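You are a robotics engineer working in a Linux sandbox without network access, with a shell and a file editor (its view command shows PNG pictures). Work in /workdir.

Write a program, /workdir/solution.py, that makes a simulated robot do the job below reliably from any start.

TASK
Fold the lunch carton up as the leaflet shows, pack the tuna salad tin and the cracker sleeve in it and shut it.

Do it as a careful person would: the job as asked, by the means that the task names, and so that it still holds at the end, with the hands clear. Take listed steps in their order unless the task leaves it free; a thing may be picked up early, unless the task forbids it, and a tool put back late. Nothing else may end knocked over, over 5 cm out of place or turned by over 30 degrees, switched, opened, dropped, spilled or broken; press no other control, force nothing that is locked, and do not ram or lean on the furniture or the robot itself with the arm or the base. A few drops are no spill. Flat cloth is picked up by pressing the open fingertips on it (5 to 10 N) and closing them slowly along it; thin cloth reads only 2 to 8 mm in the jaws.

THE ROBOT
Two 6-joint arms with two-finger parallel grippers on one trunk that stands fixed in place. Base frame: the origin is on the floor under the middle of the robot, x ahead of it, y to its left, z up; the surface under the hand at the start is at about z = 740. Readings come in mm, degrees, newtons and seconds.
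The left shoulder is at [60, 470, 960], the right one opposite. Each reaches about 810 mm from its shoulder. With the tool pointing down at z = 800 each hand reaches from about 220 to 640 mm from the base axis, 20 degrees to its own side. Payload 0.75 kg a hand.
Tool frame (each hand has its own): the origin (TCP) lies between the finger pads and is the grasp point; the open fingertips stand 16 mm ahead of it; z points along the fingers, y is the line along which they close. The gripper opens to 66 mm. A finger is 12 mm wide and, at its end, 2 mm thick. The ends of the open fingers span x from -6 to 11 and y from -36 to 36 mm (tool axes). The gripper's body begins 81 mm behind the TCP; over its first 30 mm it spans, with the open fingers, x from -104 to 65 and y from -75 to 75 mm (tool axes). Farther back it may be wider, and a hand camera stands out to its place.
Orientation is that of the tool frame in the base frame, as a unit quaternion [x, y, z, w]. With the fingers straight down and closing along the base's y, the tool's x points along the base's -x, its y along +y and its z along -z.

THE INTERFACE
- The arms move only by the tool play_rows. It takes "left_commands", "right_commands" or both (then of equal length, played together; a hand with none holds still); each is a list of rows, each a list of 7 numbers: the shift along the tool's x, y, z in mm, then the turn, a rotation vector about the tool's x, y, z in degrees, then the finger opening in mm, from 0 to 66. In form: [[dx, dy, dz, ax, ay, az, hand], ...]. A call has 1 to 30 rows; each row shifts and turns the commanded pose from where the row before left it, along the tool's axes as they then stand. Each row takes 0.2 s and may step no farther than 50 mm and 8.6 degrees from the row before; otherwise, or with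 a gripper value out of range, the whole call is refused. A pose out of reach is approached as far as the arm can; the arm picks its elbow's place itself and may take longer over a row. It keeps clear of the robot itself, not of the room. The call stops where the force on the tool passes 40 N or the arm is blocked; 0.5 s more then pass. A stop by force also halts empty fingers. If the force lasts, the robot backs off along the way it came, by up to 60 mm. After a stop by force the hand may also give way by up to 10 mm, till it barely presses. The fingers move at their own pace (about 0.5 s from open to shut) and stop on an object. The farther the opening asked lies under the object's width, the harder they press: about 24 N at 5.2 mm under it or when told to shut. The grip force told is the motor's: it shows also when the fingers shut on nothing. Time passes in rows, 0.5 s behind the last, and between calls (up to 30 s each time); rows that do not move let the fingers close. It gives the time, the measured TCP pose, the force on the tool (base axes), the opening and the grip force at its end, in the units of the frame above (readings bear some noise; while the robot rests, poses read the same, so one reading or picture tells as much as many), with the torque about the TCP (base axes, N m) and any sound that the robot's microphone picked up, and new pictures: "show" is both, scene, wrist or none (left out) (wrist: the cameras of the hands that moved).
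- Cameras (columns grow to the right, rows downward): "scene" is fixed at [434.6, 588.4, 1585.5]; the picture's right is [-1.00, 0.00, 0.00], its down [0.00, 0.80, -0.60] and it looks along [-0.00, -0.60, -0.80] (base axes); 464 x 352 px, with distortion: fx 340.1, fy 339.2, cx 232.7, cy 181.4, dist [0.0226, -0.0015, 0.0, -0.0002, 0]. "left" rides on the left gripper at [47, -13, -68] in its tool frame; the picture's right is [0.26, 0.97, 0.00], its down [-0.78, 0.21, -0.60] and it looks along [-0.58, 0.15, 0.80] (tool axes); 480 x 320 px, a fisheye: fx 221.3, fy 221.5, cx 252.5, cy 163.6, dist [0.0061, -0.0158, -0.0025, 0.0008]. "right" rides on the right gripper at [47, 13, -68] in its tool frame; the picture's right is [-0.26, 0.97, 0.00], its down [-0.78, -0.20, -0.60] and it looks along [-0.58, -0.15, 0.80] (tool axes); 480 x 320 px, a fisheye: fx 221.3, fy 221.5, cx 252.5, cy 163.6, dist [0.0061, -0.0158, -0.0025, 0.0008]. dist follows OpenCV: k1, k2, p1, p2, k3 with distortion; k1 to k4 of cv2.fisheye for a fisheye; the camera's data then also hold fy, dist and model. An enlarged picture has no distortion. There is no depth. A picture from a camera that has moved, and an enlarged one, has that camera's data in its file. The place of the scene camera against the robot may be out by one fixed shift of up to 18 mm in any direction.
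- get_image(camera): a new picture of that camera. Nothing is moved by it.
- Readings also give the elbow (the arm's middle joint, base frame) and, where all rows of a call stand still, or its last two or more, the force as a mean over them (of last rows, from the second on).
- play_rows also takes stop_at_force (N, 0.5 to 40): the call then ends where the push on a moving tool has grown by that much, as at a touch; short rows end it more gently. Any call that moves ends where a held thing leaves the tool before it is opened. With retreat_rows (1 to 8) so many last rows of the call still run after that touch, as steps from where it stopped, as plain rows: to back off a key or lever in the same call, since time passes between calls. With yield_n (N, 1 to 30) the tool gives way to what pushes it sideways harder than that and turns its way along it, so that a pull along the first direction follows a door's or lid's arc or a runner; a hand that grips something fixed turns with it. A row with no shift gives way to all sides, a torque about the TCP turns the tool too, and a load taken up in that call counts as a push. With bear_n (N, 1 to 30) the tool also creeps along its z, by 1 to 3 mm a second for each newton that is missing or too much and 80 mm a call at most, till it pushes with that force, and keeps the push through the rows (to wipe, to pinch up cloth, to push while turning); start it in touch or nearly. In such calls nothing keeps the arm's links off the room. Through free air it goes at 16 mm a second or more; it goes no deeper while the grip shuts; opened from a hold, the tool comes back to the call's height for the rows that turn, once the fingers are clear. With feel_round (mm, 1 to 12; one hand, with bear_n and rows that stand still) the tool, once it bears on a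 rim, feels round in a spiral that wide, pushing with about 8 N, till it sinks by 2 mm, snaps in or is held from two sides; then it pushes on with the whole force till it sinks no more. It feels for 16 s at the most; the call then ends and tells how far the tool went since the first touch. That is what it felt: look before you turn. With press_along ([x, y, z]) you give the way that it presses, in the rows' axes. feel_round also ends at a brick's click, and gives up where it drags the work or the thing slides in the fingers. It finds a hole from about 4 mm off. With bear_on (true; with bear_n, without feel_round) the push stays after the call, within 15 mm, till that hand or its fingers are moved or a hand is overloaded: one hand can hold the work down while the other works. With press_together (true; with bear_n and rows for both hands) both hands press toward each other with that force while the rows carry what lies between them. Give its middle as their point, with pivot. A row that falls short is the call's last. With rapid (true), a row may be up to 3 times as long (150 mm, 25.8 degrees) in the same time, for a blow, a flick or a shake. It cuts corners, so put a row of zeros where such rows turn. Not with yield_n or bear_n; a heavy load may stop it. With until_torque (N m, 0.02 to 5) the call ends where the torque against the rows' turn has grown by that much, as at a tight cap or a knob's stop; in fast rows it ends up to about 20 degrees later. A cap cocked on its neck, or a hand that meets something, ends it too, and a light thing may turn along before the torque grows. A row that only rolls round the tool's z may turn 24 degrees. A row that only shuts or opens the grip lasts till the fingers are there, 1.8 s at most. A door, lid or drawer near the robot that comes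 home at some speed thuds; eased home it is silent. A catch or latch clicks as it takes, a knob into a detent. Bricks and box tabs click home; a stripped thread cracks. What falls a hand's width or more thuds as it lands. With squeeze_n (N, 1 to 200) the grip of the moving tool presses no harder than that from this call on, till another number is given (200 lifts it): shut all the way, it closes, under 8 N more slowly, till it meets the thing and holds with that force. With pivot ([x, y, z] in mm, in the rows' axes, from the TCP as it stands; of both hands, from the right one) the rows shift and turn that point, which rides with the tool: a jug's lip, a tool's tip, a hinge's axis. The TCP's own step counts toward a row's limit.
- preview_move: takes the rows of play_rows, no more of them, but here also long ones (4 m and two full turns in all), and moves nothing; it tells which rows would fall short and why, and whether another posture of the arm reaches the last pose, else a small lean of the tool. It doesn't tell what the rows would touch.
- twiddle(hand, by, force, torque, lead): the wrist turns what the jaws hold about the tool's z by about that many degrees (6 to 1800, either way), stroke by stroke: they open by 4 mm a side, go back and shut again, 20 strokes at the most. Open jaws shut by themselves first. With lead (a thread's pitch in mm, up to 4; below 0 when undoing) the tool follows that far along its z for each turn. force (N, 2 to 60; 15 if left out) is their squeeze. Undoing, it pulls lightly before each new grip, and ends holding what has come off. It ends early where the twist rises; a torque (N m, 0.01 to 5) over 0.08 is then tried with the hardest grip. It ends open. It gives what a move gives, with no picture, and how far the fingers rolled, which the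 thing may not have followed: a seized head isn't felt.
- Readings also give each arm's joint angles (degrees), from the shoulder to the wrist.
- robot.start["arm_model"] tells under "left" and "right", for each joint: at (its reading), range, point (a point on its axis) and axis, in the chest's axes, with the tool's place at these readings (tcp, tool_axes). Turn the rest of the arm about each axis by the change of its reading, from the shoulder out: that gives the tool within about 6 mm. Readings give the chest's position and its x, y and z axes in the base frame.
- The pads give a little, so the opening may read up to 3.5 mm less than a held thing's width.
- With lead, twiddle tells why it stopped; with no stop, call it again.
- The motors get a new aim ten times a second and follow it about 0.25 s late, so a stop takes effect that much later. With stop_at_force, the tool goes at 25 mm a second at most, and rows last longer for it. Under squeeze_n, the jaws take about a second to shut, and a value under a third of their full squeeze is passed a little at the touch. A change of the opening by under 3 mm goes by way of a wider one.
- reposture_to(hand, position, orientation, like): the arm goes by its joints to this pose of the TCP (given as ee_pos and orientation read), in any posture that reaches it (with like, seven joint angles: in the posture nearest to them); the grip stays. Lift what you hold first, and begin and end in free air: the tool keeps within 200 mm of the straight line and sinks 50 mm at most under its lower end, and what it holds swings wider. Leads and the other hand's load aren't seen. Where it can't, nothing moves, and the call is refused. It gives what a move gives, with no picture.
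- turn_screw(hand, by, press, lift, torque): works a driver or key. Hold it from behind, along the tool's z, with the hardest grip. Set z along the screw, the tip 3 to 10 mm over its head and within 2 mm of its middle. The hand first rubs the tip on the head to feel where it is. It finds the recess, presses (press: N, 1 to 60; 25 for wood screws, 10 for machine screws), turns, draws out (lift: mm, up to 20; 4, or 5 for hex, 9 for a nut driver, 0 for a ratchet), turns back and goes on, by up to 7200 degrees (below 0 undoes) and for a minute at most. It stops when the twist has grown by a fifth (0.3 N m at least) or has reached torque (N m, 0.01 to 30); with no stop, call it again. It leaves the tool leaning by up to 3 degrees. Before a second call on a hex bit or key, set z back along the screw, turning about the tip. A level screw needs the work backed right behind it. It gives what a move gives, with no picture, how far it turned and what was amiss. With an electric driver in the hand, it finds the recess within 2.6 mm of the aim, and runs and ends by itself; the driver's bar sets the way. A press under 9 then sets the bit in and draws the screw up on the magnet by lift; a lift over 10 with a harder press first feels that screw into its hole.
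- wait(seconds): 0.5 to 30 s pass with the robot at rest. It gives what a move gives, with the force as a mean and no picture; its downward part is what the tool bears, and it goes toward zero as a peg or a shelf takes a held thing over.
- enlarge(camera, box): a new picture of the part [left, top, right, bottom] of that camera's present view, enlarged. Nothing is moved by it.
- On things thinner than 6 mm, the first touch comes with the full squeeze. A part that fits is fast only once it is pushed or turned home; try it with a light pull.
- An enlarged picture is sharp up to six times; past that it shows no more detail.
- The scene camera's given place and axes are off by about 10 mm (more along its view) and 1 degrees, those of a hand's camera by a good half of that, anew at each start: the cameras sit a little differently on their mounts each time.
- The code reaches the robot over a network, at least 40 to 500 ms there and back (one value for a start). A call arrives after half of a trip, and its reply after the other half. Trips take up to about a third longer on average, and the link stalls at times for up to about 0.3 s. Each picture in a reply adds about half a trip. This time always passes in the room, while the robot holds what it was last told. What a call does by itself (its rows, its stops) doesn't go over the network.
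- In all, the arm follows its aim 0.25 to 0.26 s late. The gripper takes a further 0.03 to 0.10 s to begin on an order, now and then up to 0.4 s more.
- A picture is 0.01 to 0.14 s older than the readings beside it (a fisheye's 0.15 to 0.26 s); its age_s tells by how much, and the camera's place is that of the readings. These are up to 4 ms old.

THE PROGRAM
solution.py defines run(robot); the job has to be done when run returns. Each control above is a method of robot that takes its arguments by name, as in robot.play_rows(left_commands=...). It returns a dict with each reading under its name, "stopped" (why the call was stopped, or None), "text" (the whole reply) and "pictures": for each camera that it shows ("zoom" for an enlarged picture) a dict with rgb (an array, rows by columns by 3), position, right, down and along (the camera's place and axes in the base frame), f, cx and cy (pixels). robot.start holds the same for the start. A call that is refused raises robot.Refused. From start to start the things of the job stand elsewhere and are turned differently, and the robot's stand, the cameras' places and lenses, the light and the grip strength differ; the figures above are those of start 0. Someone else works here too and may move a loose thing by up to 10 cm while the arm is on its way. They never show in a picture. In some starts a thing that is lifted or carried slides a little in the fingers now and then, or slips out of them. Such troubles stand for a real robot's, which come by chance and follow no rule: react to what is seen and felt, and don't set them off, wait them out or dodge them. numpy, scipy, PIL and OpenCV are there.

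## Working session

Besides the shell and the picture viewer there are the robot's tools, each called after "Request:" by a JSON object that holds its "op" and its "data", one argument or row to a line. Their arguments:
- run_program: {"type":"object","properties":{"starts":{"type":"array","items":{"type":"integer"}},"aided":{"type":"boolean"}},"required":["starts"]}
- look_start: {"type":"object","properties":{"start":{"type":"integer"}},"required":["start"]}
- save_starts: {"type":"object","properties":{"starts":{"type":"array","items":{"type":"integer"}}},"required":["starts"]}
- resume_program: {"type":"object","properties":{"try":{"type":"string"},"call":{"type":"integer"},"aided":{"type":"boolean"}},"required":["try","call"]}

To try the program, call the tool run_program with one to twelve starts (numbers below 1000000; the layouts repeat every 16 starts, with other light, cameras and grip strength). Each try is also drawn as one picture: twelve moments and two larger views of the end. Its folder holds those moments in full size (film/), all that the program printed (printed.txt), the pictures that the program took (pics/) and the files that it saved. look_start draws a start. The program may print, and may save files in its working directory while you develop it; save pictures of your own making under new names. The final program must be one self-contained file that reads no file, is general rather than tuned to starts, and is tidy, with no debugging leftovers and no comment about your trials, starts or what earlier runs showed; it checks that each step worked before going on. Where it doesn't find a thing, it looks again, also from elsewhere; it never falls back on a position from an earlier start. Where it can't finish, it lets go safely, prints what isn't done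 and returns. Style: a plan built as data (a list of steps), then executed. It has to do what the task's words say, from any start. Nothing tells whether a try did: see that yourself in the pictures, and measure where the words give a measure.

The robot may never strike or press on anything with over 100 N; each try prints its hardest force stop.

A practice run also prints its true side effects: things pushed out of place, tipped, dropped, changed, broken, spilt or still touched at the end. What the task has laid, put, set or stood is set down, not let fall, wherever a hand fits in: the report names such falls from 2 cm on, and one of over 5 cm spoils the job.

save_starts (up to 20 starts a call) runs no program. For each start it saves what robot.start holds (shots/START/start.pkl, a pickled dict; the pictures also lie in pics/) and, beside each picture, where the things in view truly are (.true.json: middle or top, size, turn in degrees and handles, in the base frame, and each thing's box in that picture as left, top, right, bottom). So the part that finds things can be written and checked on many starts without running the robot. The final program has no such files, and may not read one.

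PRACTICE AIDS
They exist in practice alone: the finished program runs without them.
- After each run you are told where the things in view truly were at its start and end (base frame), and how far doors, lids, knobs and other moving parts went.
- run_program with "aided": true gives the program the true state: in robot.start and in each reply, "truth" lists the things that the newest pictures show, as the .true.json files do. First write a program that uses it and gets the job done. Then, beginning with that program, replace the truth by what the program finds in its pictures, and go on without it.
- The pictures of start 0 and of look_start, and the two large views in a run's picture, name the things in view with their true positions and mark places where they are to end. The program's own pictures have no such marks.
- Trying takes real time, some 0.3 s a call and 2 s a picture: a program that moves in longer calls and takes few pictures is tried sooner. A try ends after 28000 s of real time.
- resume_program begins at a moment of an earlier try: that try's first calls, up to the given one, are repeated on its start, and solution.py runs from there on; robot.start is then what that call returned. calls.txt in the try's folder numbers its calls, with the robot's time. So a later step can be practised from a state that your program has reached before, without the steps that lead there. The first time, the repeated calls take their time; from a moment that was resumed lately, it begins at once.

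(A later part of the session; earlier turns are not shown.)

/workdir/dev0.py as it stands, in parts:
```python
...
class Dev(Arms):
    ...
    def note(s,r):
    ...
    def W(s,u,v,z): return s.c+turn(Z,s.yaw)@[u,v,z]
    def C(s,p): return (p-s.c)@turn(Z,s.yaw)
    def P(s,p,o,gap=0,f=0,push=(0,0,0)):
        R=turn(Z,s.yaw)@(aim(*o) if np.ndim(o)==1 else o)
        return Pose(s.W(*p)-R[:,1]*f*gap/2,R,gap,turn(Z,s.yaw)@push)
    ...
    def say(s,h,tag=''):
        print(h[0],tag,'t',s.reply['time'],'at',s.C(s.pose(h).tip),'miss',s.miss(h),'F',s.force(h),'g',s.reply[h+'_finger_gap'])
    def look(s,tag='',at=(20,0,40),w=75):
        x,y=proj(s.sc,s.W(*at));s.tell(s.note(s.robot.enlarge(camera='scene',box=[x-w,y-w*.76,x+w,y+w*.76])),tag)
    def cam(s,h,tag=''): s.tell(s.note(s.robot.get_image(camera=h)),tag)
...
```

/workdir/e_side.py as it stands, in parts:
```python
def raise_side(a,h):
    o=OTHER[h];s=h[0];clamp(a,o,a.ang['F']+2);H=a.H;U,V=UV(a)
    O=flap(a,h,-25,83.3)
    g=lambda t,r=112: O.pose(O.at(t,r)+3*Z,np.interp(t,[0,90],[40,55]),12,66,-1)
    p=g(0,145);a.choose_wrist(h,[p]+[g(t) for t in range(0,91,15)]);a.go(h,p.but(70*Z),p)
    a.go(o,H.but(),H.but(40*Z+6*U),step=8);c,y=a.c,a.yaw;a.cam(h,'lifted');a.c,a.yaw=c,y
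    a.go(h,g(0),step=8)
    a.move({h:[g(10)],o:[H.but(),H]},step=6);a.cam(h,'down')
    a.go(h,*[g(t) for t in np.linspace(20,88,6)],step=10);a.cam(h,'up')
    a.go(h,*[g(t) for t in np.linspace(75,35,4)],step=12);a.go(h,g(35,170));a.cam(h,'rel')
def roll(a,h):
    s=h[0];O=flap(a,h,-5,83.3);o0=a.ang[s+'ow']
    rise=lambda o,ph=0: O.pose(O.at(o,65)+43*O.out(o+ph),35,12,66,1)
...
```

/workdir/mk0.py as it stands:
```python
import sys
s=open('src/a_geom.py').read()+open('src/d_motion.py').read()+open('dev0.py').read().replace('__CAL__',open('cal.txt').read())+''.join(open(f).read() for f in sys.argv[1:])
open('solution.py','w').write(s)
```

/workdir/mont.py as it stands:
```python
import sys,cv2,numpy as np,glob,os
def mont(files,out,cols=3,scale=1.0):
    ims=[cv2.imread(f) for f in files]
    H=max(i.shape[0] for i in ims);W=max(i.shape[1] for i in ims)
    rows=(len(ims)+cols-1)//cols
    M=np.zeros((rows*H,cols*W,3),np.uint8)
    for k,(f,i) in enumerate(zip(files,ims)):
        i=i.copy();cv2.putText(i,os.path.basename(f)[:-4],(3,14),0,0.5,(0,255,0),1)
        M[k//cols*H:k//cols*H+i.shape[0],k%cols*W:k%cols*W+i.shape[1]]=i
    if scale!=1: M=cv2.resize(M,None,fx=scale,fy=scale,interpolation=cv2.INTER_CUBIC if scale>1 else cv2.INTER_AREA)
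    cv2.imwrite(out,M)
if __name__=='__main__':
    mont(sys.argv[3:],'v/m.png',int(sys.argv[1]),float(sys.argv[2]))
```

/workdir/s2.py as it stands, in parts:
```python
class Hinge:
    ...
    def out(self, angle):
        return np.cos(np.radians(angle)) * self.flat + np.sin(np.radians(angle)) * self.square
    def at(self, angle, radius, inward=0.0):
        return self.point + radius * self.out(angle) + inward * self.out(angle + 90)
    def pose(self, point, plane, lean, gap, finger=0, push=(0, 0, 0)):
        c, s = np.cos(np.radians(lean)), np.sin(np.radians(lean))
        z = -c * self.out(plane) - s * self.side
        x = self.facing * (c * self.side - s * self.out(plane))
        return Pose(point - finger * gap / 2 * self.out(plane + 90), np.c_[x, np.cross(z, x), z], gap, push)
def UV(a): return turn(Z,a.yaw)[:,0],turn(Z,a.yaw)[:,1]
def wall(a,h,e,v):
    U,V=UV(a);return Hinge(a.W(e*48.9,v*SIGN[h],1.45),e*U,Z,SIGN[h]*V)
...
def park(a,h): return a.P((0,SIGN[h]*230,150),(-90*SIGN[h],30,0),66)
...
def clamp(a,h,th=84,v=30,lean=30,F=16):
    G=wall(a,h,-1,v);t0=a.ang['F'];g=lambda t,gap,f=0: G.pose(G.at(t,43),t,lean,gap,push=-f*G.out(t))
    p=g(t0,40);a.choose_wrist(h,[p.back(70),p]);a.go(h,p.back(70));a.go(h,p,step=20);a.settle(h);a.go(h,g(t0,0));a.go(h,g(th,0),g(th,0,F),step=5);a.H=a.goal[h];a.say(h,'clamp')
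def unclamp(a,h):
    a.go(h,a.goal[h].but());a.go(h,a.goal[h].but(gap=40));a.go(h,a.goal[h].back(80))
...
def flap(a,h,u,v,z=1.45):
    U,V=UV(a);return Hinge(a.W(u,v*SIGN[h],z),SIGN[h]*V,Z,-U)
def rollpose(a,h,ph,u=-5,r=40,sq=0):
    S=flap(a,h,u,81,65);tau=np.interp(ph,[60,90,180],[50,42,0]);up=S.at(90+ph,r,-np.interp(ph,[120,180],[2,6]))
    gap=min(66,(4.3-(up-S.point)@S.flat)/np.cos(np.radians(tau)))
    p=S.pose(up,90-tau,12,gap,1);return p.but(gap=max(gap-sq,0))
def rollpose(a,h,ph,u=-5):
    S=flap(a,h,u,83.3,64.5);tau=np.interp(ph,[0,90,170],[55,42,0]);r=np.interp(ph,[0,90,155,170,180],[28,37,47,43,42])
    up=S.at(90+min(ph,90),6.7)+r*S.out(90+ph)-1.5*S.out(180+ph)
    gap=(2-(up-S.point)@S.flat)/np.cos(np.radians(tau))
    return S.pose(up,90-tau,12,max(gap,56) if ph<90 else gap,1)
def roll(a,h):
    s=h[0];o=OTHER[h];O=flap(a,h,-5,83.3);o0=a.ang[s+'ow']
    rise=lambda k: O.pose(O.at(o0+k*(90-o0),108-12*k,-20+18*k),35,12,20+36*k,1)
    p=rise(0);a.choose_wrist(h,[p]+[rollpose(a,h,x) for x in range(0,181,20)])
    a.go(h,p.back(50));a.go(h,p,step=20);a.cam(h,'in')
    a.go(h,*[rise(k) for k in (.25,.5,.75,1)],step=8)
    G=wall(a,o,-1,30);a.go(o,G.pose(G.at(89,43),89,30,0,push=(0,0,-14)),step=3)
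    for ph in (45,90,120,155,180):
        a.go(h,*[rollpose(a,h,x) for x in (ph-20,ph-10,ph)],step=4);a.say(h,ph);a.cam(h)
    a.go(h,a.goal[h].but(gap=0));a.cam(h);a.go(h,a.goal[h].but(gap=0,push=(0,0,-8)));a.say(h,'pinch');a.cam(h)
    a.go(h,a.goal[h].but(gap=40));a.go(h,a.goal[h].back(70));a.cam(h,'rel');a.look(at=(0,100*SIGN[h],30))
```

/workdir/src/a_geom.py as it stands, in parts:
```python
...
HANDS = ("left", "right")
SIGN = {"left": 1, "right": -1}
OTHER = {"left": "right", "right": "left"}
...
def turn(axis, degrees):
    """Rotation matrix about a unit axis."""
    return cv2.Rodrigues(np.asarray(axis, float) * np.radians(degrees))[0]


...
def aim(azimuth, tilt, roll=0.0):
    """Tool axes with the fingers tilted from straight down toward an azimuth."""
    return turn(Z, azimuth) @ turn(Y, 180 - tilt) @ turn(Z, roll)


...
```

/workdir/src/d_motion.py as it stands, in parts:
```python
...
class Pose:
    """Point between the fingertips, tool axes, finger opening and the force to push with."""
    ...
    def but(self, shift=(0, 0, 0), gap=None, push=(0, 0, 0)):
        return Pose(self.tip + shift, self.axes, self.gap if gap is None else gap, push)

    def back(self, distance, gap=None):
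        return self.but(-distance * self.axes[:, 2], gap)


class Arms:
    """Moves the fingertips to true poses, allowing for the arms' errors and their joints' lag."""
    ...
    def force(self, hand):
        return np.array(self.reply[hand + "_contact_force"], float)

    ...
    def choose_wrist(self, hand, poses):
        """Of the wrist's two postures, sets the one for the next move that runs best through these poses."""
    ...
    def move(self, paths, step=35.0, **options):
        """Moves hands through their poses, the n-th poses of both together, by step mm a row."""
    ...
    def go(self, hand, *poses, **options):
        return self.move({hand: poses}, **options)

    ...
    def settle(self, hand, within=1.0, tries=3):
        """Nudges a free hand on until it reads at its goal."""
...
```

```bash
cd /workdir
python3 - <<'E'
s=open('s2.py').read()
s=s[:s.index('def rollpose')]
s+='''def rollpose(a,h,ph,u=-5):
    S=flap(a,h,u,83.3,64.5);tau=np.interp(ph,[0,90,160,180],[55,42,5,-8]);r=np.interp(ph,[0,90,155,170,180],[28,37,47,43,38])
    up=S.at(90+min(ph,90),6.7)+r*S.out(90+ph)-1.5*S.out(180+ph)
    gap=(2-(up-S.point)@S.flat)/np.cos(np.radians(tau))
    return S.pose(up,90-tau,12,max(gap,56 if ph<90 else 15.5),1)
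def roll(a,h):
    s=h[0];o=OTHER[h];O=flap(a,h,-5,83.3);o0=a.ang[s+'ow']
    rise=lambda k: O.pose(O.at(o0+k*(90-o0),108-12*k,-20+18*k),35,12,20+36*k,1)
    p=rise(0);a.choose_wrist(h,[p]+[rollpose(a,h,x) for x in range(0,181,20)])
    a.go(h,p.back(50));a.go(h,p,step=20)
    a.go(h,*[rise(k) for k in (.25,.5,.75,1)],step=8)
    G=wall(a,o,-1,30);a.go(o,G.pose(G.at(89,43),89,30,0,push=(0,0,-14)),step=3);a.heard=''
    for ph in (45,90,120,155,180):
        a.go(h,*[rollpose(a,h,x) for x in (ph-20,ph-10,ph)],step=4);a.say(h,ph);a.cam(h)
    p=a.goal[h]
    for k in range(4):
        a.go(h,p.but(7*Z),p.but(-10*Z),step=2);a.cam(h)
        if 'click' in a.heard: break
    a.go(h,a.goal[h].but(gap=40));a.go(h,a.goal[h].back(70));a.cam(h,'rel')
'''
t=open('e_side.py').read()
s+=t[:t.index('def roll')]
open('s2.py','w').write(s)
E
cat > e.py <<'E'
def run(robot):
    A=Arms.anchor;Arms.anchor=Arms.resync
    a=Dev(robot);a.look();unclamp(a,'right');A(a,'left');A(a,'right')
    p=a.P((0,78.5,67),(0,12,0),0);a.go('left',p.but(20*Z));a.settle('left');a.go('left',p,p.but(push=(0,0,-15)),step=3);a.say('left','ridge');a.cam('left');a.go('left',p.but(30*Z));a.cam('left')
    a.go('right',a.P((-50,-200,130),(90,40,0),66))
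    raise_side(a,'right');roll(a,'right');unclamp(a,'left')
    a.move({h:[park(a,h)] for h in HANDS});a.look()
E
python3 mk0.py s2.py e.py; tail -2 runs/036_start0/calls.txt
```

```text
177 326.6 s play_rows
178 326.7 s get_image
```

Request:
{"op": "resume_program", "data": {
  "try": "036_start0",
  "call": 177,
  "aided": true
}}

```text
start 0: the program ran to its end; ended at 422 s after 64 calls; force stops 1, the hardest at 40 N; side effects: none; picture: runs/037_start0/film.png
truly, at the start (base frame, mm): lunch carton middle [382.0, -1.0, 741.0], turned -92.0 degrees; tuna salad tin middle [433.0, 342.0, 749.0], turned -69.0 degrees; lunch carton inside top [386.0, -1.0, 743.0], turned -92.0 degrees; cracker sleeve middle [360.0, -313.0, 749.0], turned -81.0 degrees; lunch carton left front ear middle [306.0, 102.0, 741.0], turned to -0.0 degrees (shut 90.0, open 0.0); lunch carton left outer wall middle [386.0, 114.0, 741.0], turned to -0.0 degrees (shut 90.0, open 0.0); lunch carton left wall top middle [387.0, 148.0, 741.0], turned to -0.0 degrees (shut 90.0, open 0.0); lunch carton left inner wall middle [388.0, 182.0, 741.0], turned to -0.0 degrees (shut 90.0, open 0.0); lunch carton right wall top middle [377.0, -151.0, 741.0], turned to -0.0 degrees (shut 90.0, open 0.0); lunch carton right front ear middle [300.0, -100.0, 741.0], turned to -0.0 degrees (shut 90.0, open 0.0); lunch carton right inner wall middle [376.0, -185.0, 741.0], turned to -0.0 degrees (shut 90.0, open 0.0); lunch carton right outer wall middle [378.0, -116.0, 741.0], turned to -0.0 degrees (shut 90.0, open 0.0); lunch carton front wall middle [302.0, 1.0, 741.0], turned to 0.0 degrees (shut 90.0, open 0.0); lunch carton left back ear middle [464.0, 97.0, 741.0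], turned to 0.0 degrees (shut 90.0, open 0.0); lunch carton right back ear middle [458.0, -105.0, 741.0], turned to 0.0 degrees (shut 90.0, open 0.0); lunch carton back wall middle [463.0, -4.0, 741.0], turned to -0.0 degrees (shut 90.0, open 0.0)
truly, at the end (base frame, mm): lunch carton middle [374.0, -17.0, 741.0], turned -84.0 degrees; tuna salad tin middle [433.0, 342.0, 749.0], turned -69.0 degrees; lunch carton inside top [378.0, -17.0, 743.0], turned -84.0 degrees; cracker sleeve middle [369.0, -237.0, 749.0], turned -84.0 degrees; lunch carton right inner wall middle [388.0, -159.0, 780.0], turned to 1.4 degrees (shut 90.0, open 0.0); lunch carton left lid wing middle [454.0, 86.0, 843.0], turned to 0.1 degrees (shut 90.0, open 0.0); lunch carton right lid wing middle [473.0, -103.0, 843.0], turned to 0.0 degrees (shut 90.0, open 0.0); lunch carton right wall top middle [388.0, -163.0, 746.0], turned to 94.7 degrees (shut 90.0, open 0.0); lunch carton left wall top middle [366.0, 63.0, 805.0], turned to 80.0 degrees (shut 90.0, open 0.0); lunch carton left outer wall middle [366.0, 66.0, 773.0], turned to 89.6 degrees (shut 90.0, open 0.0); lunch carton right back ear middle [424.0, -100.0, 777.0], turned to 69.1 degrees (shut 90.0, open 0.0); lunch carton right front ear middle [353.0, -107.0, 772.0], turned to 69.2 degrees (shut 90.0, open 0.0); lunch carton right outer wall middle [385.0, -132.0, 742.0], turned to 0.8 degrees (shut 90.0, open 0.0); lunch carton left back ear middle [406.0, 67.0, 777.0], turned to 89.3 degrees (shut 90.0, open 0.0); lunch carton left inner wall middle [366.0, 59.0, 775.0], turned to 99.3 degrees (shut 90.0, open 0.0); lunch carton left front ear middle [338.0, 60.0, 772.0], turned to 89.4 degrees (shut 90.0, open 0.0)
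truly, parts that move: lunch carton left front ear turns from 90 (shut) to 0 (open) degrees: -0 at the start, -0 to 89.5 on the way, 89.4 at the end; lunch carton left outer wall turns from 90 (shut) to 0 (open) degrees: -0 at the start, -0 to 89.9 on the way, 89.6 at the end; lunch carton left wall top turns from 90 (shut) to 0 (open) degrees: -0 at the start, -0 to 82.1 on the way, 80 at the end; lunch carton left inner wall turns from 90 (shut) to 0 (open) degrees: -0 at the start, -0 to 108.9 on the way, 99.3 at the end; lunch carton right wall top turns from 90 (shut) to 0 (open) degrees: -0 at the start, -0 to 158.2 on the way, 94.7 at the end; lunch carton right front ear turns from 90 (shut) to 0 (open) degrees: -0 at the start, -0 to 97.1 on the way, 69.2 at the end; lunch carton right inner wall turns from 90 (shut) to 0 (open) degrees: -0 at the start, -1.1 to 9.6 on the way, 1.4 at the end; lunch carton right outer wall turns from 90 (shut) to 0 (open) degrees: -0 at the start, -1.2 to 9 on the way, 0.8 at the end
9 lbe=89 lfe=89 liw=99 low=90 lwt=80 rbe=69 rfe=69
l ridge t 338.4 at [-7.8 89.2 46.7] miss [ -7.8  10.7 -20.3] F [ 0.7 -0.4  3.6] g 0.0
  LOOK  [374.7 -21. ] 5.9 0 B=68 F=89 lbe=89 lfe=89 liw=99 low=90 lwt=80 rbe=69 rfe=62 rwt=1
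  LOOK  [374.7 -21. ] 5.9 0 F=89 lbe=89 lfe=89 liw=99 low=90 lwt=80 rbe=69 rfe=62 rwt=1
l clamp t 352.1 at [-48.3  28.7  46.2] miss [ 0.2 -1.3  1.7] F [-2.9  5.3 18.3] g 2.5
  LOOK lifted [380.7 -19. ] 5.9 1 B=68 F=90 lbe=89 lfe=89 liw=99 low=90 lwt=80 rfe=62
  LOOK down [375. -20.] 6.1 0 B=68 F=89 lbe=89 lfe=89 liw=99 low=90 lwt=80 rbe=69 rfe=62 riw=7 row=8 rwt=8
  LOOK up [375.2 -20. ] 5.9 0 B=68 F=89 lbe=89 lfe=89 liw=99 low=90 lwt=80 rbe=69 rfe=63
  LOOK rel [375.1 -20. ] 5.7 0 B=68 F=89 lbe=89 lfe=89 liw=99 low=90 lwt=80 rbe=69 rfe=63 riw=-1 rwt=16
  TEXT ['stopped in row 2 (right hand): the force on the tool passed its limit at 40 N (the readings are from after the stop); the commanded pose is now the measured one']
r 45 t 382.5 at [ -6.  -81.5  67.3] miss [-0.4 -6.4 -5. ] F [-3.8 -5.2  2.2] g 56.2
  LOOK  [375.3 -17.7] 6.5 0 F=89 lbe=89 lfe=89 liw=99 low=90 lwt=80 rbe=76 rfe=73 riw=8 row=8 rwt=126
r 90 t 385.7 at [ -7.3 -65.6  41.8] miss [-1.9 -3.4 -3.6] F [-2.6 -3.9  3. ] g 64.0
  LOOK  [375.3 -17.3] 6.5 0 B=68 F=89 lbe=89 lfe=89 liw=99 low=90 lwt=80 rbe=90 rfe=94 riw=8 rwt=155
r 120 t 388.6 at [ -8.1 -63.5  32.4] miss [-2.9 -1.3 -1.4] F [-4.2 -4.3  2.2] g 50.2
  LOOK  [375.3 -17.2] 6.5 0 B=68 F=89 lbe=89 lfe=89 liw=99 low=90 lwt=80 rbe=91 rfe=94 riw=7 rwt=156
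r 155 t 391.1 at [ -8.  -66.   22.1] miss [-3.4  4.   1.6] F [-3.2 -3.2  4.8] g 29.2
  LOOK  [375.3 -17.2] 6.5 0 B=68 F=89 lbe=89 lfe=89 liw=99 low=90 lwt=80 rbe=94 rfe=97 riw=8 rwt=158
r 180 t 393.6 at [-10.  -81.4  23.6] miss [-5.1  0.8 -4. ] F [-3.9 -4.8  0.9] g 15.6
  LOOK  [375.3 -17.2] 6.5 0 B=68 F=88 lbe=89 lfe=89 liw=99 low=90 lwt=80 rbe=93 rfe=95 riw=9 row=-1 rwt=157
  LOOK  [375.  -17.2] 6.2 0 B=68 F=88 lbe=89 lfe=89 liw=99 low=90 lwt=80 rbe=93 rfe=95 riw=8 rwt=157
  LOOK  [374.8 -17. ] 6.1 0 B=68 F=88 lbe=89 lfe=89 liw=99 low=90 lwt=80 rbe=93 rfe=95 riw=8 rwt=157
  LOOK  [374.3 -17. ] 5.9 0 B=68 F=88 lbe=89 lfe=89 liw=99 low=90 lwt=80 rbe=92 rfe=94 riw=6 rwt=158
  LOOK  [374.  -17.3] 5.5 0 B=68 F=88 lbe=89 lfe=89 liw=99 low=90 lwt=80 rbe=92 rfe=95 riw=6 rwt=158
  LOOK rel [373.9 -17.2] 5.6 0 F=88 lbe=89 lfe=89 liw=99 low=90 lwt=80 rbe=69 rfe=69 riw=1 row=1 rwt=96
  LOOK  [374. -17.] 5.6 0 lbe=89 lfe=89 liw=99 low=90 lwt=80 rbe=69 rfe=69 riw=1 row=1 rwt=95
```

```bash
cd /workdir
python3 - <<'E'
s=open('s2.py').read()
s=s[:s.index('def raise_side')]
s+='''def raise_side(a,h):
    o=OTHER[h];s=h[0];H=a.H;U,V=UV(a)
    O=flap(a,h,-15,83.3)
    g=lambda t: O.pose(O.at(t,56,-1.5),np.interp(t,[20,90],[32,58]),12,66,-1)
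    p=g(20);a.choose_wrist(h,[p.back(100)]+[g(t) for t in range(20,91,14)])
    q=p.but(95*O.flat+12*Z);a.go(h,q.but(70*Z),q)
    a.go(o,H.but(),H.but(55*Z+6*U),step=10);c,y=a.c,a.yaw;a.cam(h,'lifted');a.c,a.yaw=c,y
    a.go(h,p.but(30*O.flat),p,step=12)
    a.move({h:[g(22)],o:[H.but(),H]},step=6);a.cam(h,'down')
    a.go(h,*[g(t) for t in np.linspace(30,88,6)],step=10);a.cam(h,'up')
    a.go(h,*[g(t) for t in np.linspace(75,35,4)],step=12);a.go(h,g(35).back(100));a.cam(h,'rel')
'''
open('s2.py','w').write(s)
E
cat > e.py <<'E'
def run(robot):
    A=Arms.anchor;Arms.anchor=Arms.resync
    a=Dev(robot);a.look();unclamp(a,'right');A(a,'left');A(a,'right')
    a.go('right',a.P((-50,-200,130),(90,40,0),66));clamp(a,'left',89)
    raise_side(a,'right');roll(a,'right');unclamp(a,'left')
    a.move({h:[park(a,h)] for h in HANDS});a.look()
E
python3 mk0.py s2.py e.py
```

```text
(no output)
```

Request:
{"op": "resume_program", "data": {
  "try": "036_start0",
  "call": 177,
  "aided": true
}}

```text
start 0: the program ran to its end; ended at 415 s after 56 calls; force stops 0; side effects: none; picture: runs/038_start0/film.png
truly, at the start (base frame, mm): lunch carton middle [382.0, -1.0, 741.0], turned -92.0 degrees; tuna salad tin middle [433.0, 342.0, 749.0], turned -69.0 degrees; lunch carton inside top [386.0, -1.0, 743.0], turned -92.0 degrees; cracker sleeve middle [360.0, -313.0, 749.0], turned -81.0 degrees; lunch carton left front ear middle [306.0, 102.0, 741.0], turned to -0.0 degrees (shut 90.0, open 0.0); lunch carton left outer wall middle [386.0, 114.0, 741.0], turned to -0.0 degrees (shut 90.0, open 0.0); lunch carton left wall top middle [387.0, 148.0, 741.0], turned to -0.0 degrees (shut 90.0, open 0.0); lunch carton left inner wall middle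 [388.0, 182.0, 741.0], turned to -0.0 degrees (shut 90.0, open 0.0); lunch carton right wall top middle [377.0, -151.0, 741.0], turned to -0.0 degrees (shut 90.0, open 0.0); lunch carton right front ear middle [300.0, -100.0, 741.0], turned to -0.0 degrees (shut 90.0, open 0.0); lunch carton right inner wall middle [376.0, -185.0, 741.0], turned to -0.0 degrees (shut 90.0, open 0.0); lunch carton right outer wall middle [378.0, -116.0, 741.0], turned to -0.0 degrees (shut 90.0, open 0.0); lunch carton front wall middle [302.0, 1.0, 741.0], turned to 0.0 degrees (shut 90.0, open 0.0); lunch carton left back ear middle [464.0, 97.0, 741.0], turned to 0.0 degrees (shut 90.0, open 0.0); lunch carton right back ear middle [458.0, -105.0, 741.0], turned to 0.0 degrees (shut 90.0, open 0.0); lunch carton back wall middle [463.0, -4.0, 741.0], turned to -0.0 degrees (shut 90.0, open 0.0)
truly, at the end (base frame, mm): lunch carton middle [392.0, -32.0, 741.0], turned -88.0 degrees; tuna salad tin middle [433.0, 342.0, 749.0], turned -69.0 degrees; cracker sleeve middle [360.0, -313.0, 749.0], turned -81.0 degrees; lunch carton left lid wing middle [480.0, 66.0, 843.0], turned to 0.1 degrees (shut 90.0, open 0.0); lunch carton left wall top middle [389.0, 48.0, 805.0], turned to 80.2 degrees (shut 90.0, open 0.0); lunch carton right lid wing middle [486.0, -124.0, 843.0], turned to 0.0 degrees (shut 90.0, open 0.0); lunch carton right wall top middle [395.0, -113.0, 806.0], turned to 69.9 degrees (shut 90.0, open 0.0); lunch carton left outer wall middle [389.0, 51.0, 773.0], turned to 89.6 degrees (shut 90.0, open 0.0); lunch carton left back ear middle [430.0, 49.0, 777.0], turned to 89.3 degrees (shut 90.0, open 0.0); lunch carton left inner wall middle [389.0, 44.0, 775.0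], turned to 99.0 degrees (shut 90.0, open 0.0); lunch carton left front ear middle [361.0, 47.0, 772.0], turned to 89.4 degrees (shut 90.0, open 0.0); lunch carton right outer wall middle [395.0, -116.0, 773.0], turned to 89.7 degrees (shut 90.0, open 0.0); lunch carton right back ear middle [436.0, -111.0, 777.0], turned to 89.3 degrees (shut 90.0, open 0.0); lunch carton right inner wall middle [395.0, -108.0, 776.0], turned to 106.7 degrees (shut 90.0, open 0.0); lunch carton right front ear middle [367.0, -113.0, 772.0], turned to 89.4 degrees (shut 90.0, open 0.0); lunch carton lid middle [483.0, -29.0, 844.0], turned to 0.1 degrees (shut 90.0, open 0.0)
truly, parts that move: lunch carton left front ear turns from 90 (shut) to 0 (open) degrees: -0 at the start, -0 to 89.4 on the way, 89.4 at the end; lunch carton left outer wall turns from 90 (shut) to 0 (open) degrees: -0 at the start, -0 to 89.6 on the way, 89.6 at the end; lunch carton left wall top turns from 90 (shut) to 0 (open) degrees: -0 at the start, -0 to 80.2 on the way, 80.2 at the end; lunch carton left inner wall turns from 90 (shut) to 0 (open) degrees: -0 at the start, -0 to 99.3 on the way, 99 at the end; lunch carton right wall top turns from 90 (shut) to 0 (open) degrees: -0 at the start, -0 to 89.9 on the way, 69.9 at the end; lunch carton right front ear turns from 90 (shut) to 0 (open) degrees: -0 at the start, -0 to 90.1 on the way, 89.4 at the end; lunch carton right inner wall turns from 90 (shut) to 0 (open) degrees: -0 at the start, -0 to 108.9 on the way, 106.7 at the end; lunch carton right outer wall turns from 90 (shut) to 0 (open) degrees: -0 at the start, -0 to 90.4 on the way, 89.7 at the end
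  LOOK  [386.  -7.] 0.0 0 B=68 F=89 lbe=89 lfe=89 liw=99 low=90 lwt=80 rbe=69 rfe=69
l clamp t 345.4 at [-51.8  31.9  41.6] miss [-2.1  1.9 -2.9] F [ 2.2 -3.4  7.7] g 2.2
  LOOK lifted [393.  -22.3] 0.7 1 B=68 F=88 lbe=89 lfe=89 liw=99 low=90 lwt=80 rbe=69 rfe=61 rwt=1
  LOOK down [390.2 -22.3] 1.7 2 B=68 F=87 lbe=89 lfe=89 liw=99 low=90 lwt=80 rbe=69 rfe=72 riw=2 row=20 rwt=4
  LOOK up [391.  -20.7] 2.8 1 F=86 lbe=89 lfe=89 liw=99 low=90 lwt=80 rbe=90 rfe=90 riw=1 row=90 rwt=1
  LOOK rel [389.  -20.8] 1.3 0 B=68 F=87 lbe=89 lfe=89 liw=99 low=90 lwt=80 rfe=82 riw=1 row=44 rwt=1
r 45 t 376.0 at [ -1.5 -80.3  69.9] miss [ 3.7 -5.  -2.4] F [-3.6 -5.2  2.2] g 56.2
  LOOK  [393.8 -29.7] 3.0 0 F=88 lbe=89 lfe=89 liw=99 low=90 lwt=80 rbe=90 rfe=90 riw=12 row=90 rwt=39
r 90 t 379.1 at [ -5.1 -61.2  45.3] miss [-0.2  1.3 -0.2] F [-4.3 -3.7  4. ] g 61.7
  LOOK  [394.  -29.8] 2.8 0 B=68 F=88 lbe=89 lfe=89 liw=99 low=90 lwt=80 rbe=89 rfe=90 riw=11 row=90 rwt=80
r 120 t 382.2 at [ -2.3 -61.   36. ] miss [2.6 1.6 2.2] F [-3.4 -4.6  3.7] g 51.0
  LOOK  [394.3 -30. ] 3.2 0 B=68 F=88 lbe=89 lfe=89 liw=99 low=90 lwt=80 rbe=90 rfe=90 riw=26 row=90 rwt=90
r 155 t 384.7 at [ -2.9 -68.2  22.5] miss [2.  2.3 2. ] F [-3.1 -4.6  3.2] g 30.2
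  LOOK  [395. -30.] 3.5 0 B=68 F=88 lbe=89 lfe=89 liw=99 low=90 lwt=80 rbe=89 rfe=89 riw=63 row=90 rwt=90
  TEXT ['stopped in row 5 (right hand): the held thing left the tool; the commanded pose is now the measured one']
r 180 t 386.9 at [ -5.5 -80.5  25.8] miss [0. 0. 0.] F [ 1.3  0.9 -0.5] g 15.8
  LOOK  [393.3 -32.7] 3.0 0 B=68 F=88 lbe=89 lfe=89 liw=99 low=90 lwt=80 rbe=89 rfe=89 riw=109 row=90 rwt=70
  LOOK  [393.8 -32.7] 2.6 0 B=68 F=88 lbe=89 lfe=89 liw=99 low=90 lwt=80 rbe=89 rfe=89 riw=108 row=90 rwt=70
  LOOK  [393. -34.] 2.7 1 B=68 F=88 lbe=89 lfe=89 liw=99 low=90 lwt=80 rbe=89 rfe=89 riw=108 row=90 rwt=70
  LOOK  [392.8 -34.8] 2.4 1 B=68 F=88 lbe=89 lfe=89 liw=99 low=90 lwt=80 rbe=89 rfe=89 riw=108 row=90 rwt=70
  LOOK  [392.8 -34.8] 2.4 1 B=68 F=89 lbe=89 lfe=89 liw=99 low=90 lwt=80 rbe=89 rfe=89 riw=106 row=90 rwt=70
  LOOK rel [392.8 -34.8] 2.4 1 F=89 lbe=89 lfe=89 liw=99 low=90 lwt=80 rbe=89 rfe=89 riw=107 row=90 rwt=70
  LOOK  [392.  -32.2] 2.1 0 lbe=89 lfe=89 liw=99 low=90 lwt=80 rbe=89 rfe=89 riw=107 row=90 rwt=70
```

```bash
cd /workdir && grep -n "386\.\|387\.\|384\." runs/038_start0/calls.txt | cut -c1-120; cat > e.py <<'E'
def run(robot):
    Arms.anchor=Arms.resync
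    a=Dev(robot);h='right';a.cam(h);a.go('left',a.goal['left'].but(gap=0,push=(0,0,-14)))
    def q(t):
        a.note(robot.get_image(camera=h));print(t,a.C(a.pose(h).tip),a.force(h),a.reply[h+'_finger_gap'],a.reply[h+'_finger_force'],[a.ang[k] for k in ('row','rwt','riw')])
    p=rollpose(a,h,180)
    a.go(h,p.but(7*Z),step=2);q('up')
    a.go(h,p.but(7*Z,0),squeeze_n=5);q('pinch')
    a.go(h,p.but(-10*Z,0),step=2);q('dn')
    a.go(h,p.but(-10*Z,20));q('open')
    a.go(h,p.but(7*Z,20),step=4);q('up')
    a.go(h,p.but(7*Z,0),squeeze_n=10);q('pinch')
    a.go(h,p.but(-10*Z,0),step=2);q('dn')
    a.go(h,p.but(-10*Z,20),squeeze_n=200);q('open')
    a.go(h,a.goal[h].but(gap=40));a.go(h,a.goal[h].back(70));a.cam(h,'rel')
    unclamp(a,'left');a.move({h:[park(a,h)] for h in HANDS});a.look()
E
python3 mk0.py s2.py e.py
```

```text
214:214 384.7 s play_rows
215:215 384.8 s get_image
216:216 386.9 s play_rows
217:217 387.0 s get_image
```

Request:
{"op": "resume_program", "data": {
  "try": "038_start0",
  "call": 216,
  "aided": true
}}

```text
start 0: the program ran to its end; ended at 415 s after 27 calls; force stops 0; side effects: none; picture: runs/039_start0/film.png
truly, at the start (base frame, mm): lunch carton middle [382.0, -1.0, 741.0], turned -92.0 degrees; tuna salad tin middle [433.0, 342.0, 749.0], turned -69.0 degrees; lunch carton inside top [386.0, -1.0, 743.0], turned -92.0 degrees; cracker sleeve middle [360.0, -313.0, 749.0], turned -81.0 degrees; lunch carton left front ear middle [306.0, 102.0, 741.0], turned to -0.0 degrees (shut 90.0, open 0.0); lunch carton left outer wall middle [386.0, 114.0, 741.0], turned to -0.0 degrees (shut 90.0, open 0.0); lunch carton left wall top middle [387.0, 148.0, 741.0], turned to -0.0 degrees (shut 90.0, open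 0.0); lunch carton left inner wall middle [388.0, 182.0, 741.0], turned to -0.0 degrees (shut 90.0, open 0.0); lunch carton right wall top middle [377.0, -151.0, 741.0], turned to -0.0 degrees (shut 90.0, open 0.0); lunch carton right front ear middle [300.0, -100.0, 741.0], turned to -0.0 degrees (shut 90.0, open 0.0); lunch carton right inner wall middle [376.0, -185.0, 741.0], turned to -0.0 degrees (shut 90.0, open 0.0); lunch carton right outer wall middle [378.0, -116.0, 741.0], turned to -0.0 degrees (shut 90.0, open 0.0); lunch carton front wall middle [302.0, 1.0, 741.0], turned to 0.0 degrees (shut 90.0, open 0.0); lunch carton left back ear middle [464.0, 97.0, 741.0], turned to 0.0 degrees (shut 90.0, open 0.0); lunch carton right back ear middle [458.0, -105.0, 741.0], turned to 0.0 degrees (shut 90.0, open 0.0); lunch carton back wall middle [463.0, -4.0, 741.0], turned to -0.0 degrees (shut 90.0, open 0.0)
truly, at the end (base frame, mm): lunch carton middle [392.0, -30.0, 741.0], turned -88.0 degrees; tuna salad tin middle [433.0, 342.0, 749.0], turned -69.0 degrees; lunch carton inside top [396.0, -30.0, 743.0], turned -88.0 degrees; cracker sleeve middle [360.0, -313.0, 749.0], turned -81.0 degrees; lunch carton left lid wing middle [479.0, 68.0, 843.0], turned to 0.1 degrees (shut 90.0, open 0.0); lunch carton right lid wing middle [487.0, -121.0, 843.0], turned to 0.0 degrees (shut 90.0, open 0.0); lunch carton left wall top middle [389.0, 50.0, 805.0], turned to 82.0 degrees (shut 90.0, open 0.0); lunch carton right wall top middle [396.0, -110.0, 805.0], turned to 78.0 degrees (shut 90.0, open 0.0); lunch carton left outer wall middle [389.0, 53.0, 773.0], turned to 89.6 degrees (shut 90.0, open 0.0); lunch carton left back ear middle [429.0, 52.0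, 777.0], turned to 89.2 degrees (shut 90.0, open 0.0); lunch carton right outer wall middle [396.0, -114.0, 773.0], turned to 89.6 degrees (shut 90.0, open 0.0); lunch carton left inner wall middle [389.0, 46.0, 775.0], turned to 97.3 degrees (shut 90.0, open 0.0); lunch carton left front ear middle [361.0, 49.0, 772.0], turned to 89.4 degrees (shut 90.0, open 0.0); lunch carton right back ear middle [436.0, -109.0, 777.0], turned to 89.3 degrees (shut 90.0, open 0.0); lunch carton right inner wall middle [395.0, -107.0, 775.0], turned to 101.2 degrees (shut 90.0, open 0.0); lunch carton right front ear middle [367.0, -111.0, 772.0], turned to 89.4 degrees (shut 90.0, open 0.0)
truly, parts that move: lunch carton left front ear turns from 90 (shut) to 0 (open) degrees: -0 at the start, -0 to 89.4 on the way, 89.4 at the end; lunch carton left outer wall turns from 90 (shut) to 0 (open) degrees: -0 at the start, -0 to 89.6 on the way, 89.6 at the end; lunch carton left wall top turns from 90 (shut) to 0 (open) degrees: -0 at the start, -0 to 82 on the way, 82 at the end; lunch carton left inner wall turns from 90 (shut) to 0 (open) degrees: -0 at the start, -0 to 99.3 on the way, 97.3 at the end; lunch carton right wall top turns from 90 (shut) to 0 (open) degrees: -0 at the start, -0 to 89.9 on the way, 78 at the end; lunch carton right front ear turns from 90 (shut) to 0 (open) degrees: -0 at the start, -0 to 90.1 on the way, 89.4 at the end; lunch carton right inner wall turns from 90 (shut) to 0 (open) degrees: -0 at the start, -0 to 109.8 on the way, 101.2 at the end; lunch carton right outer wall turns from 90 (shut) to 0 (open) degrees: -0 at the start, -0 to 90.4 on the way, 89.6 at the end
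  LOOK  [393.  -32.7] 2.8 0 B=68 F=88 lbe=89 lfe=89 liw=99 low=90 lwt=80 rbe=89 rfe=89 riw=109 row=90 rwt=70
up [ -7.3 -80.9  29.8] [ 4.2  7.  -5.5] 16.6 1.3 [89.8, 70.2, 108.5]
pinch [ -7.1 -79.3  30.6] [ 3.   4.5 -0.6] 10.2 9.3 [90.0, 70.3, 109.8]
  TEXT ['heard: click']
dn [ -6.  -79.1  26. ] [-2.8 -1.5 13.4] 10.3 9.0 [90.4, 79.6, 100.7]
open [ -7.2 -81.1  17.6] [0.  0.8 2.4] 20.2 0.1 [89.6, 79.0, 100.2]
up [ -7.5 -80.8  31. ] [-0.4  0.8 -3.8] 20.2 0.0 [89.6, 78.7, 100.5]
pinch [ -6.7 -78.6  32.6] [ 0.1  2.8 -0.5] 10.2 8.4 [90.3, 78.4, 101.9]
dn [ -4.2 -78.6  25.5] [-1.2  0.  12.3] 10.2 8.9 [90.4, 78.4, 101.9]
open [ -7.1 -81.5  15.8] [-0.5  1.   1.8] 20.0 0.0 [89.6, 78.0, 101.2]
  LOOK rel [393.  -32.3] 2.8 0 F=88 lbe=89 lfe=89 liw=97 low=89 lwt=82 rbe=89 rfe=89 riw=101 row=90 rwt=78
  LOOK  [392.2 -30. ] 2.4 0 lbe=89 lfe=89 liw=97 low=90 lwt=82 rbe=89 rfe=89 riw=101 row=90 rwt=78
```

```bash
cd /workdir
tail -2 runs/039_start0/calls.txt; python3 mont.py 2 1.5 $(ls runs/039_start0/pics/*.png | tail -2); ls runs/00*/pics | head -40
```

```text
242 414.6 s play_rows
243 414.8 s enlarge
runs/002_start1/pics:
000_left.json
000_left.png
000_right.json
000_right.png
000_scene.json
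000_scene.png
001_zoom.json
001_zoom.png
002_zoom.json
002_zoom.png
003_right.json
003_right.png
003_scene.json
003_scene.png
004_zoom.json
004_zoom.png

runs/003_start1/pics:
000_left.json
000_left.png
000_right.json
000_right.png
000_scene.json
000_scene.png
002_right.json
002_right.png
002_scene.json
002_scene.png
003_zoom.json
003_zoom.png
004_zoom.json
004_zoom.png
005_zoom.json
005_zoom.png
006_zoom.json
006_zoom.png
007_zoom.json
007_zoom.png
008_zoom.json
```

View /workdir/v/m.png

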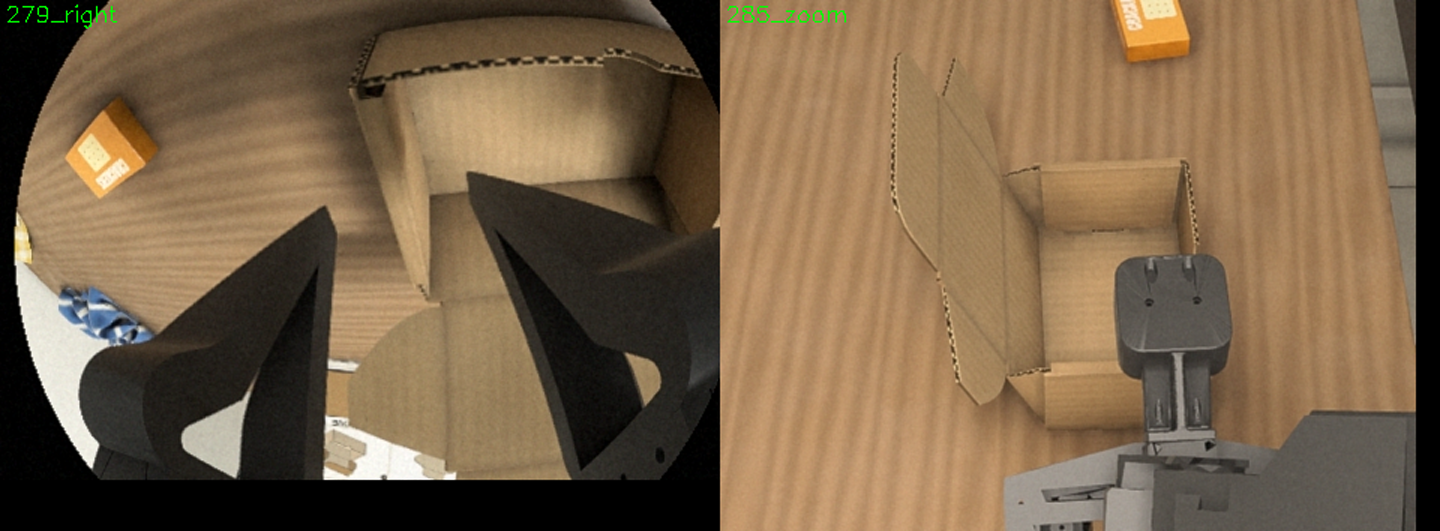

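```bash
cd /workdir && ls runs/003_start1/pics/*.png; python3 mont.py 3 0.9 runs/003_start1/pics/003_zoom.png $(ls runs/003_start1/pics/*zoom.png | tail -2)
```

```text
runs/003_start1/pics/000_left.png
runs/003_start1/pics/000_right.png
runs/003_start1/pics/000_scene.png
runs/003_start1/pics/002_right.png
runs/003_start1/pics/002_scene.png
runs/003_start1/pics/003_zoom.png
runs/003_start1/pics/004_zoom.png
runs/003_start1/pics/005_zoom.png
runs/003_start1/pics/006_zoom.png
runs/003_start1/pics/007_zoom.png
runs/003_start1/pics/008_zoom.png
runs/003_start1/pics/009_zoom.png
runs/003_start1/pics/010_right.png
runs/003_start1/pics/010_scene.png
runs/003_start1/pics/011_zoom.png
runs/003_start1/pics/012_left.png
runs/003_start1/pics/012_scene.png
runs/003_start1/pics/013_zoom.png
```

View /workdir/v/m.png

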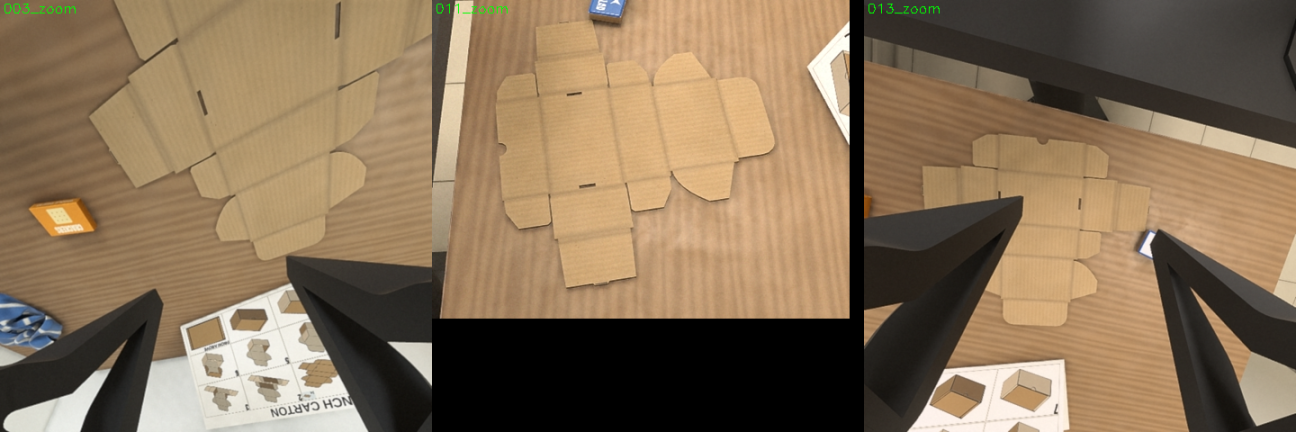

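```bash
cd /workdir && cat >> s2.py <<'E'
def pack(a,h,name,v):
    t=a.T[name];c=np.array([*t['centre'][:2],740.]);w=t['size'][1];U,V=UV(a)
    az=(t['yaw']+90*SIGN[h]+90)%180-90-90*SIGN[h]
    p=Pose(c+7*Z,aim(az,10,0),66)
    q=Pose(a.W(4,v,2.9+7+w/2*np.sin(np.radians(15))),turn(U,-15*SIGN[h])@aim(a.yaw,10,0),0)
    a.choose_wrist(h,[p.but(80*Z),p,q.but(90*Z),q])
    a.go(h,p.but(80*Z),p.but(25*Z));a.settle(h);a.cam(h);print(a.T[name]['centre'],c);a.go(h,p,step=10);a.go(h,p.but(gap=0));a.say(h,'grip')
    a.go(h,p.but(100*Z,0),q.but(90*Z));a.settle(h);a.cam(h);a.go(h,q.but(15*Z),step=15);a.settle(h);a.go(h,q,q.but(push=(0,0,-2)),step=4);a.say(h,'down')
    a.go(h,q.but(gap=w+6));a.cam(h);a.go(h,q.back(90,w+6),step=15);a.cam(h);a.go(h,park(a,h));print(a.C(np.array(a.T[name]['centre'])),a.T[name]['yaw'],a.T[name]['tilt'])
E
cat > e.py <<'E'
def run(robot):
    a=Dev(robot);a.note(robot.get_image(camera='scene'));a.cam('left');a.cam('right')
    pack(a,'left','tuna salad tin',-33);pack(a,'right','cracker sleeve',32)
    clamp(a,'right',89);h='left';B=wall(a,h,1,55)
    b=lambda t: Pose(B.at(t,50,-6),turn(Z,a.yaw)@aim(-110,50,0),0)
    a.choose_wrist(h,[b(60).back(80),b(95)]);a.go(h,b(55).back(110),b(55));a.go(h,*[b(t) for t in (70,80,90,98)],step=5);a.say(h);a.cam(h,'sq');a.go(h,b(70),step=5);a.cam(h,'rel');robot.wait(seconds=20);a.cam(h)
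    a.go(h,b(70).back(110));a.look()
E
python3 mk0.py s2.py e.py
```

```text
(no output)
```

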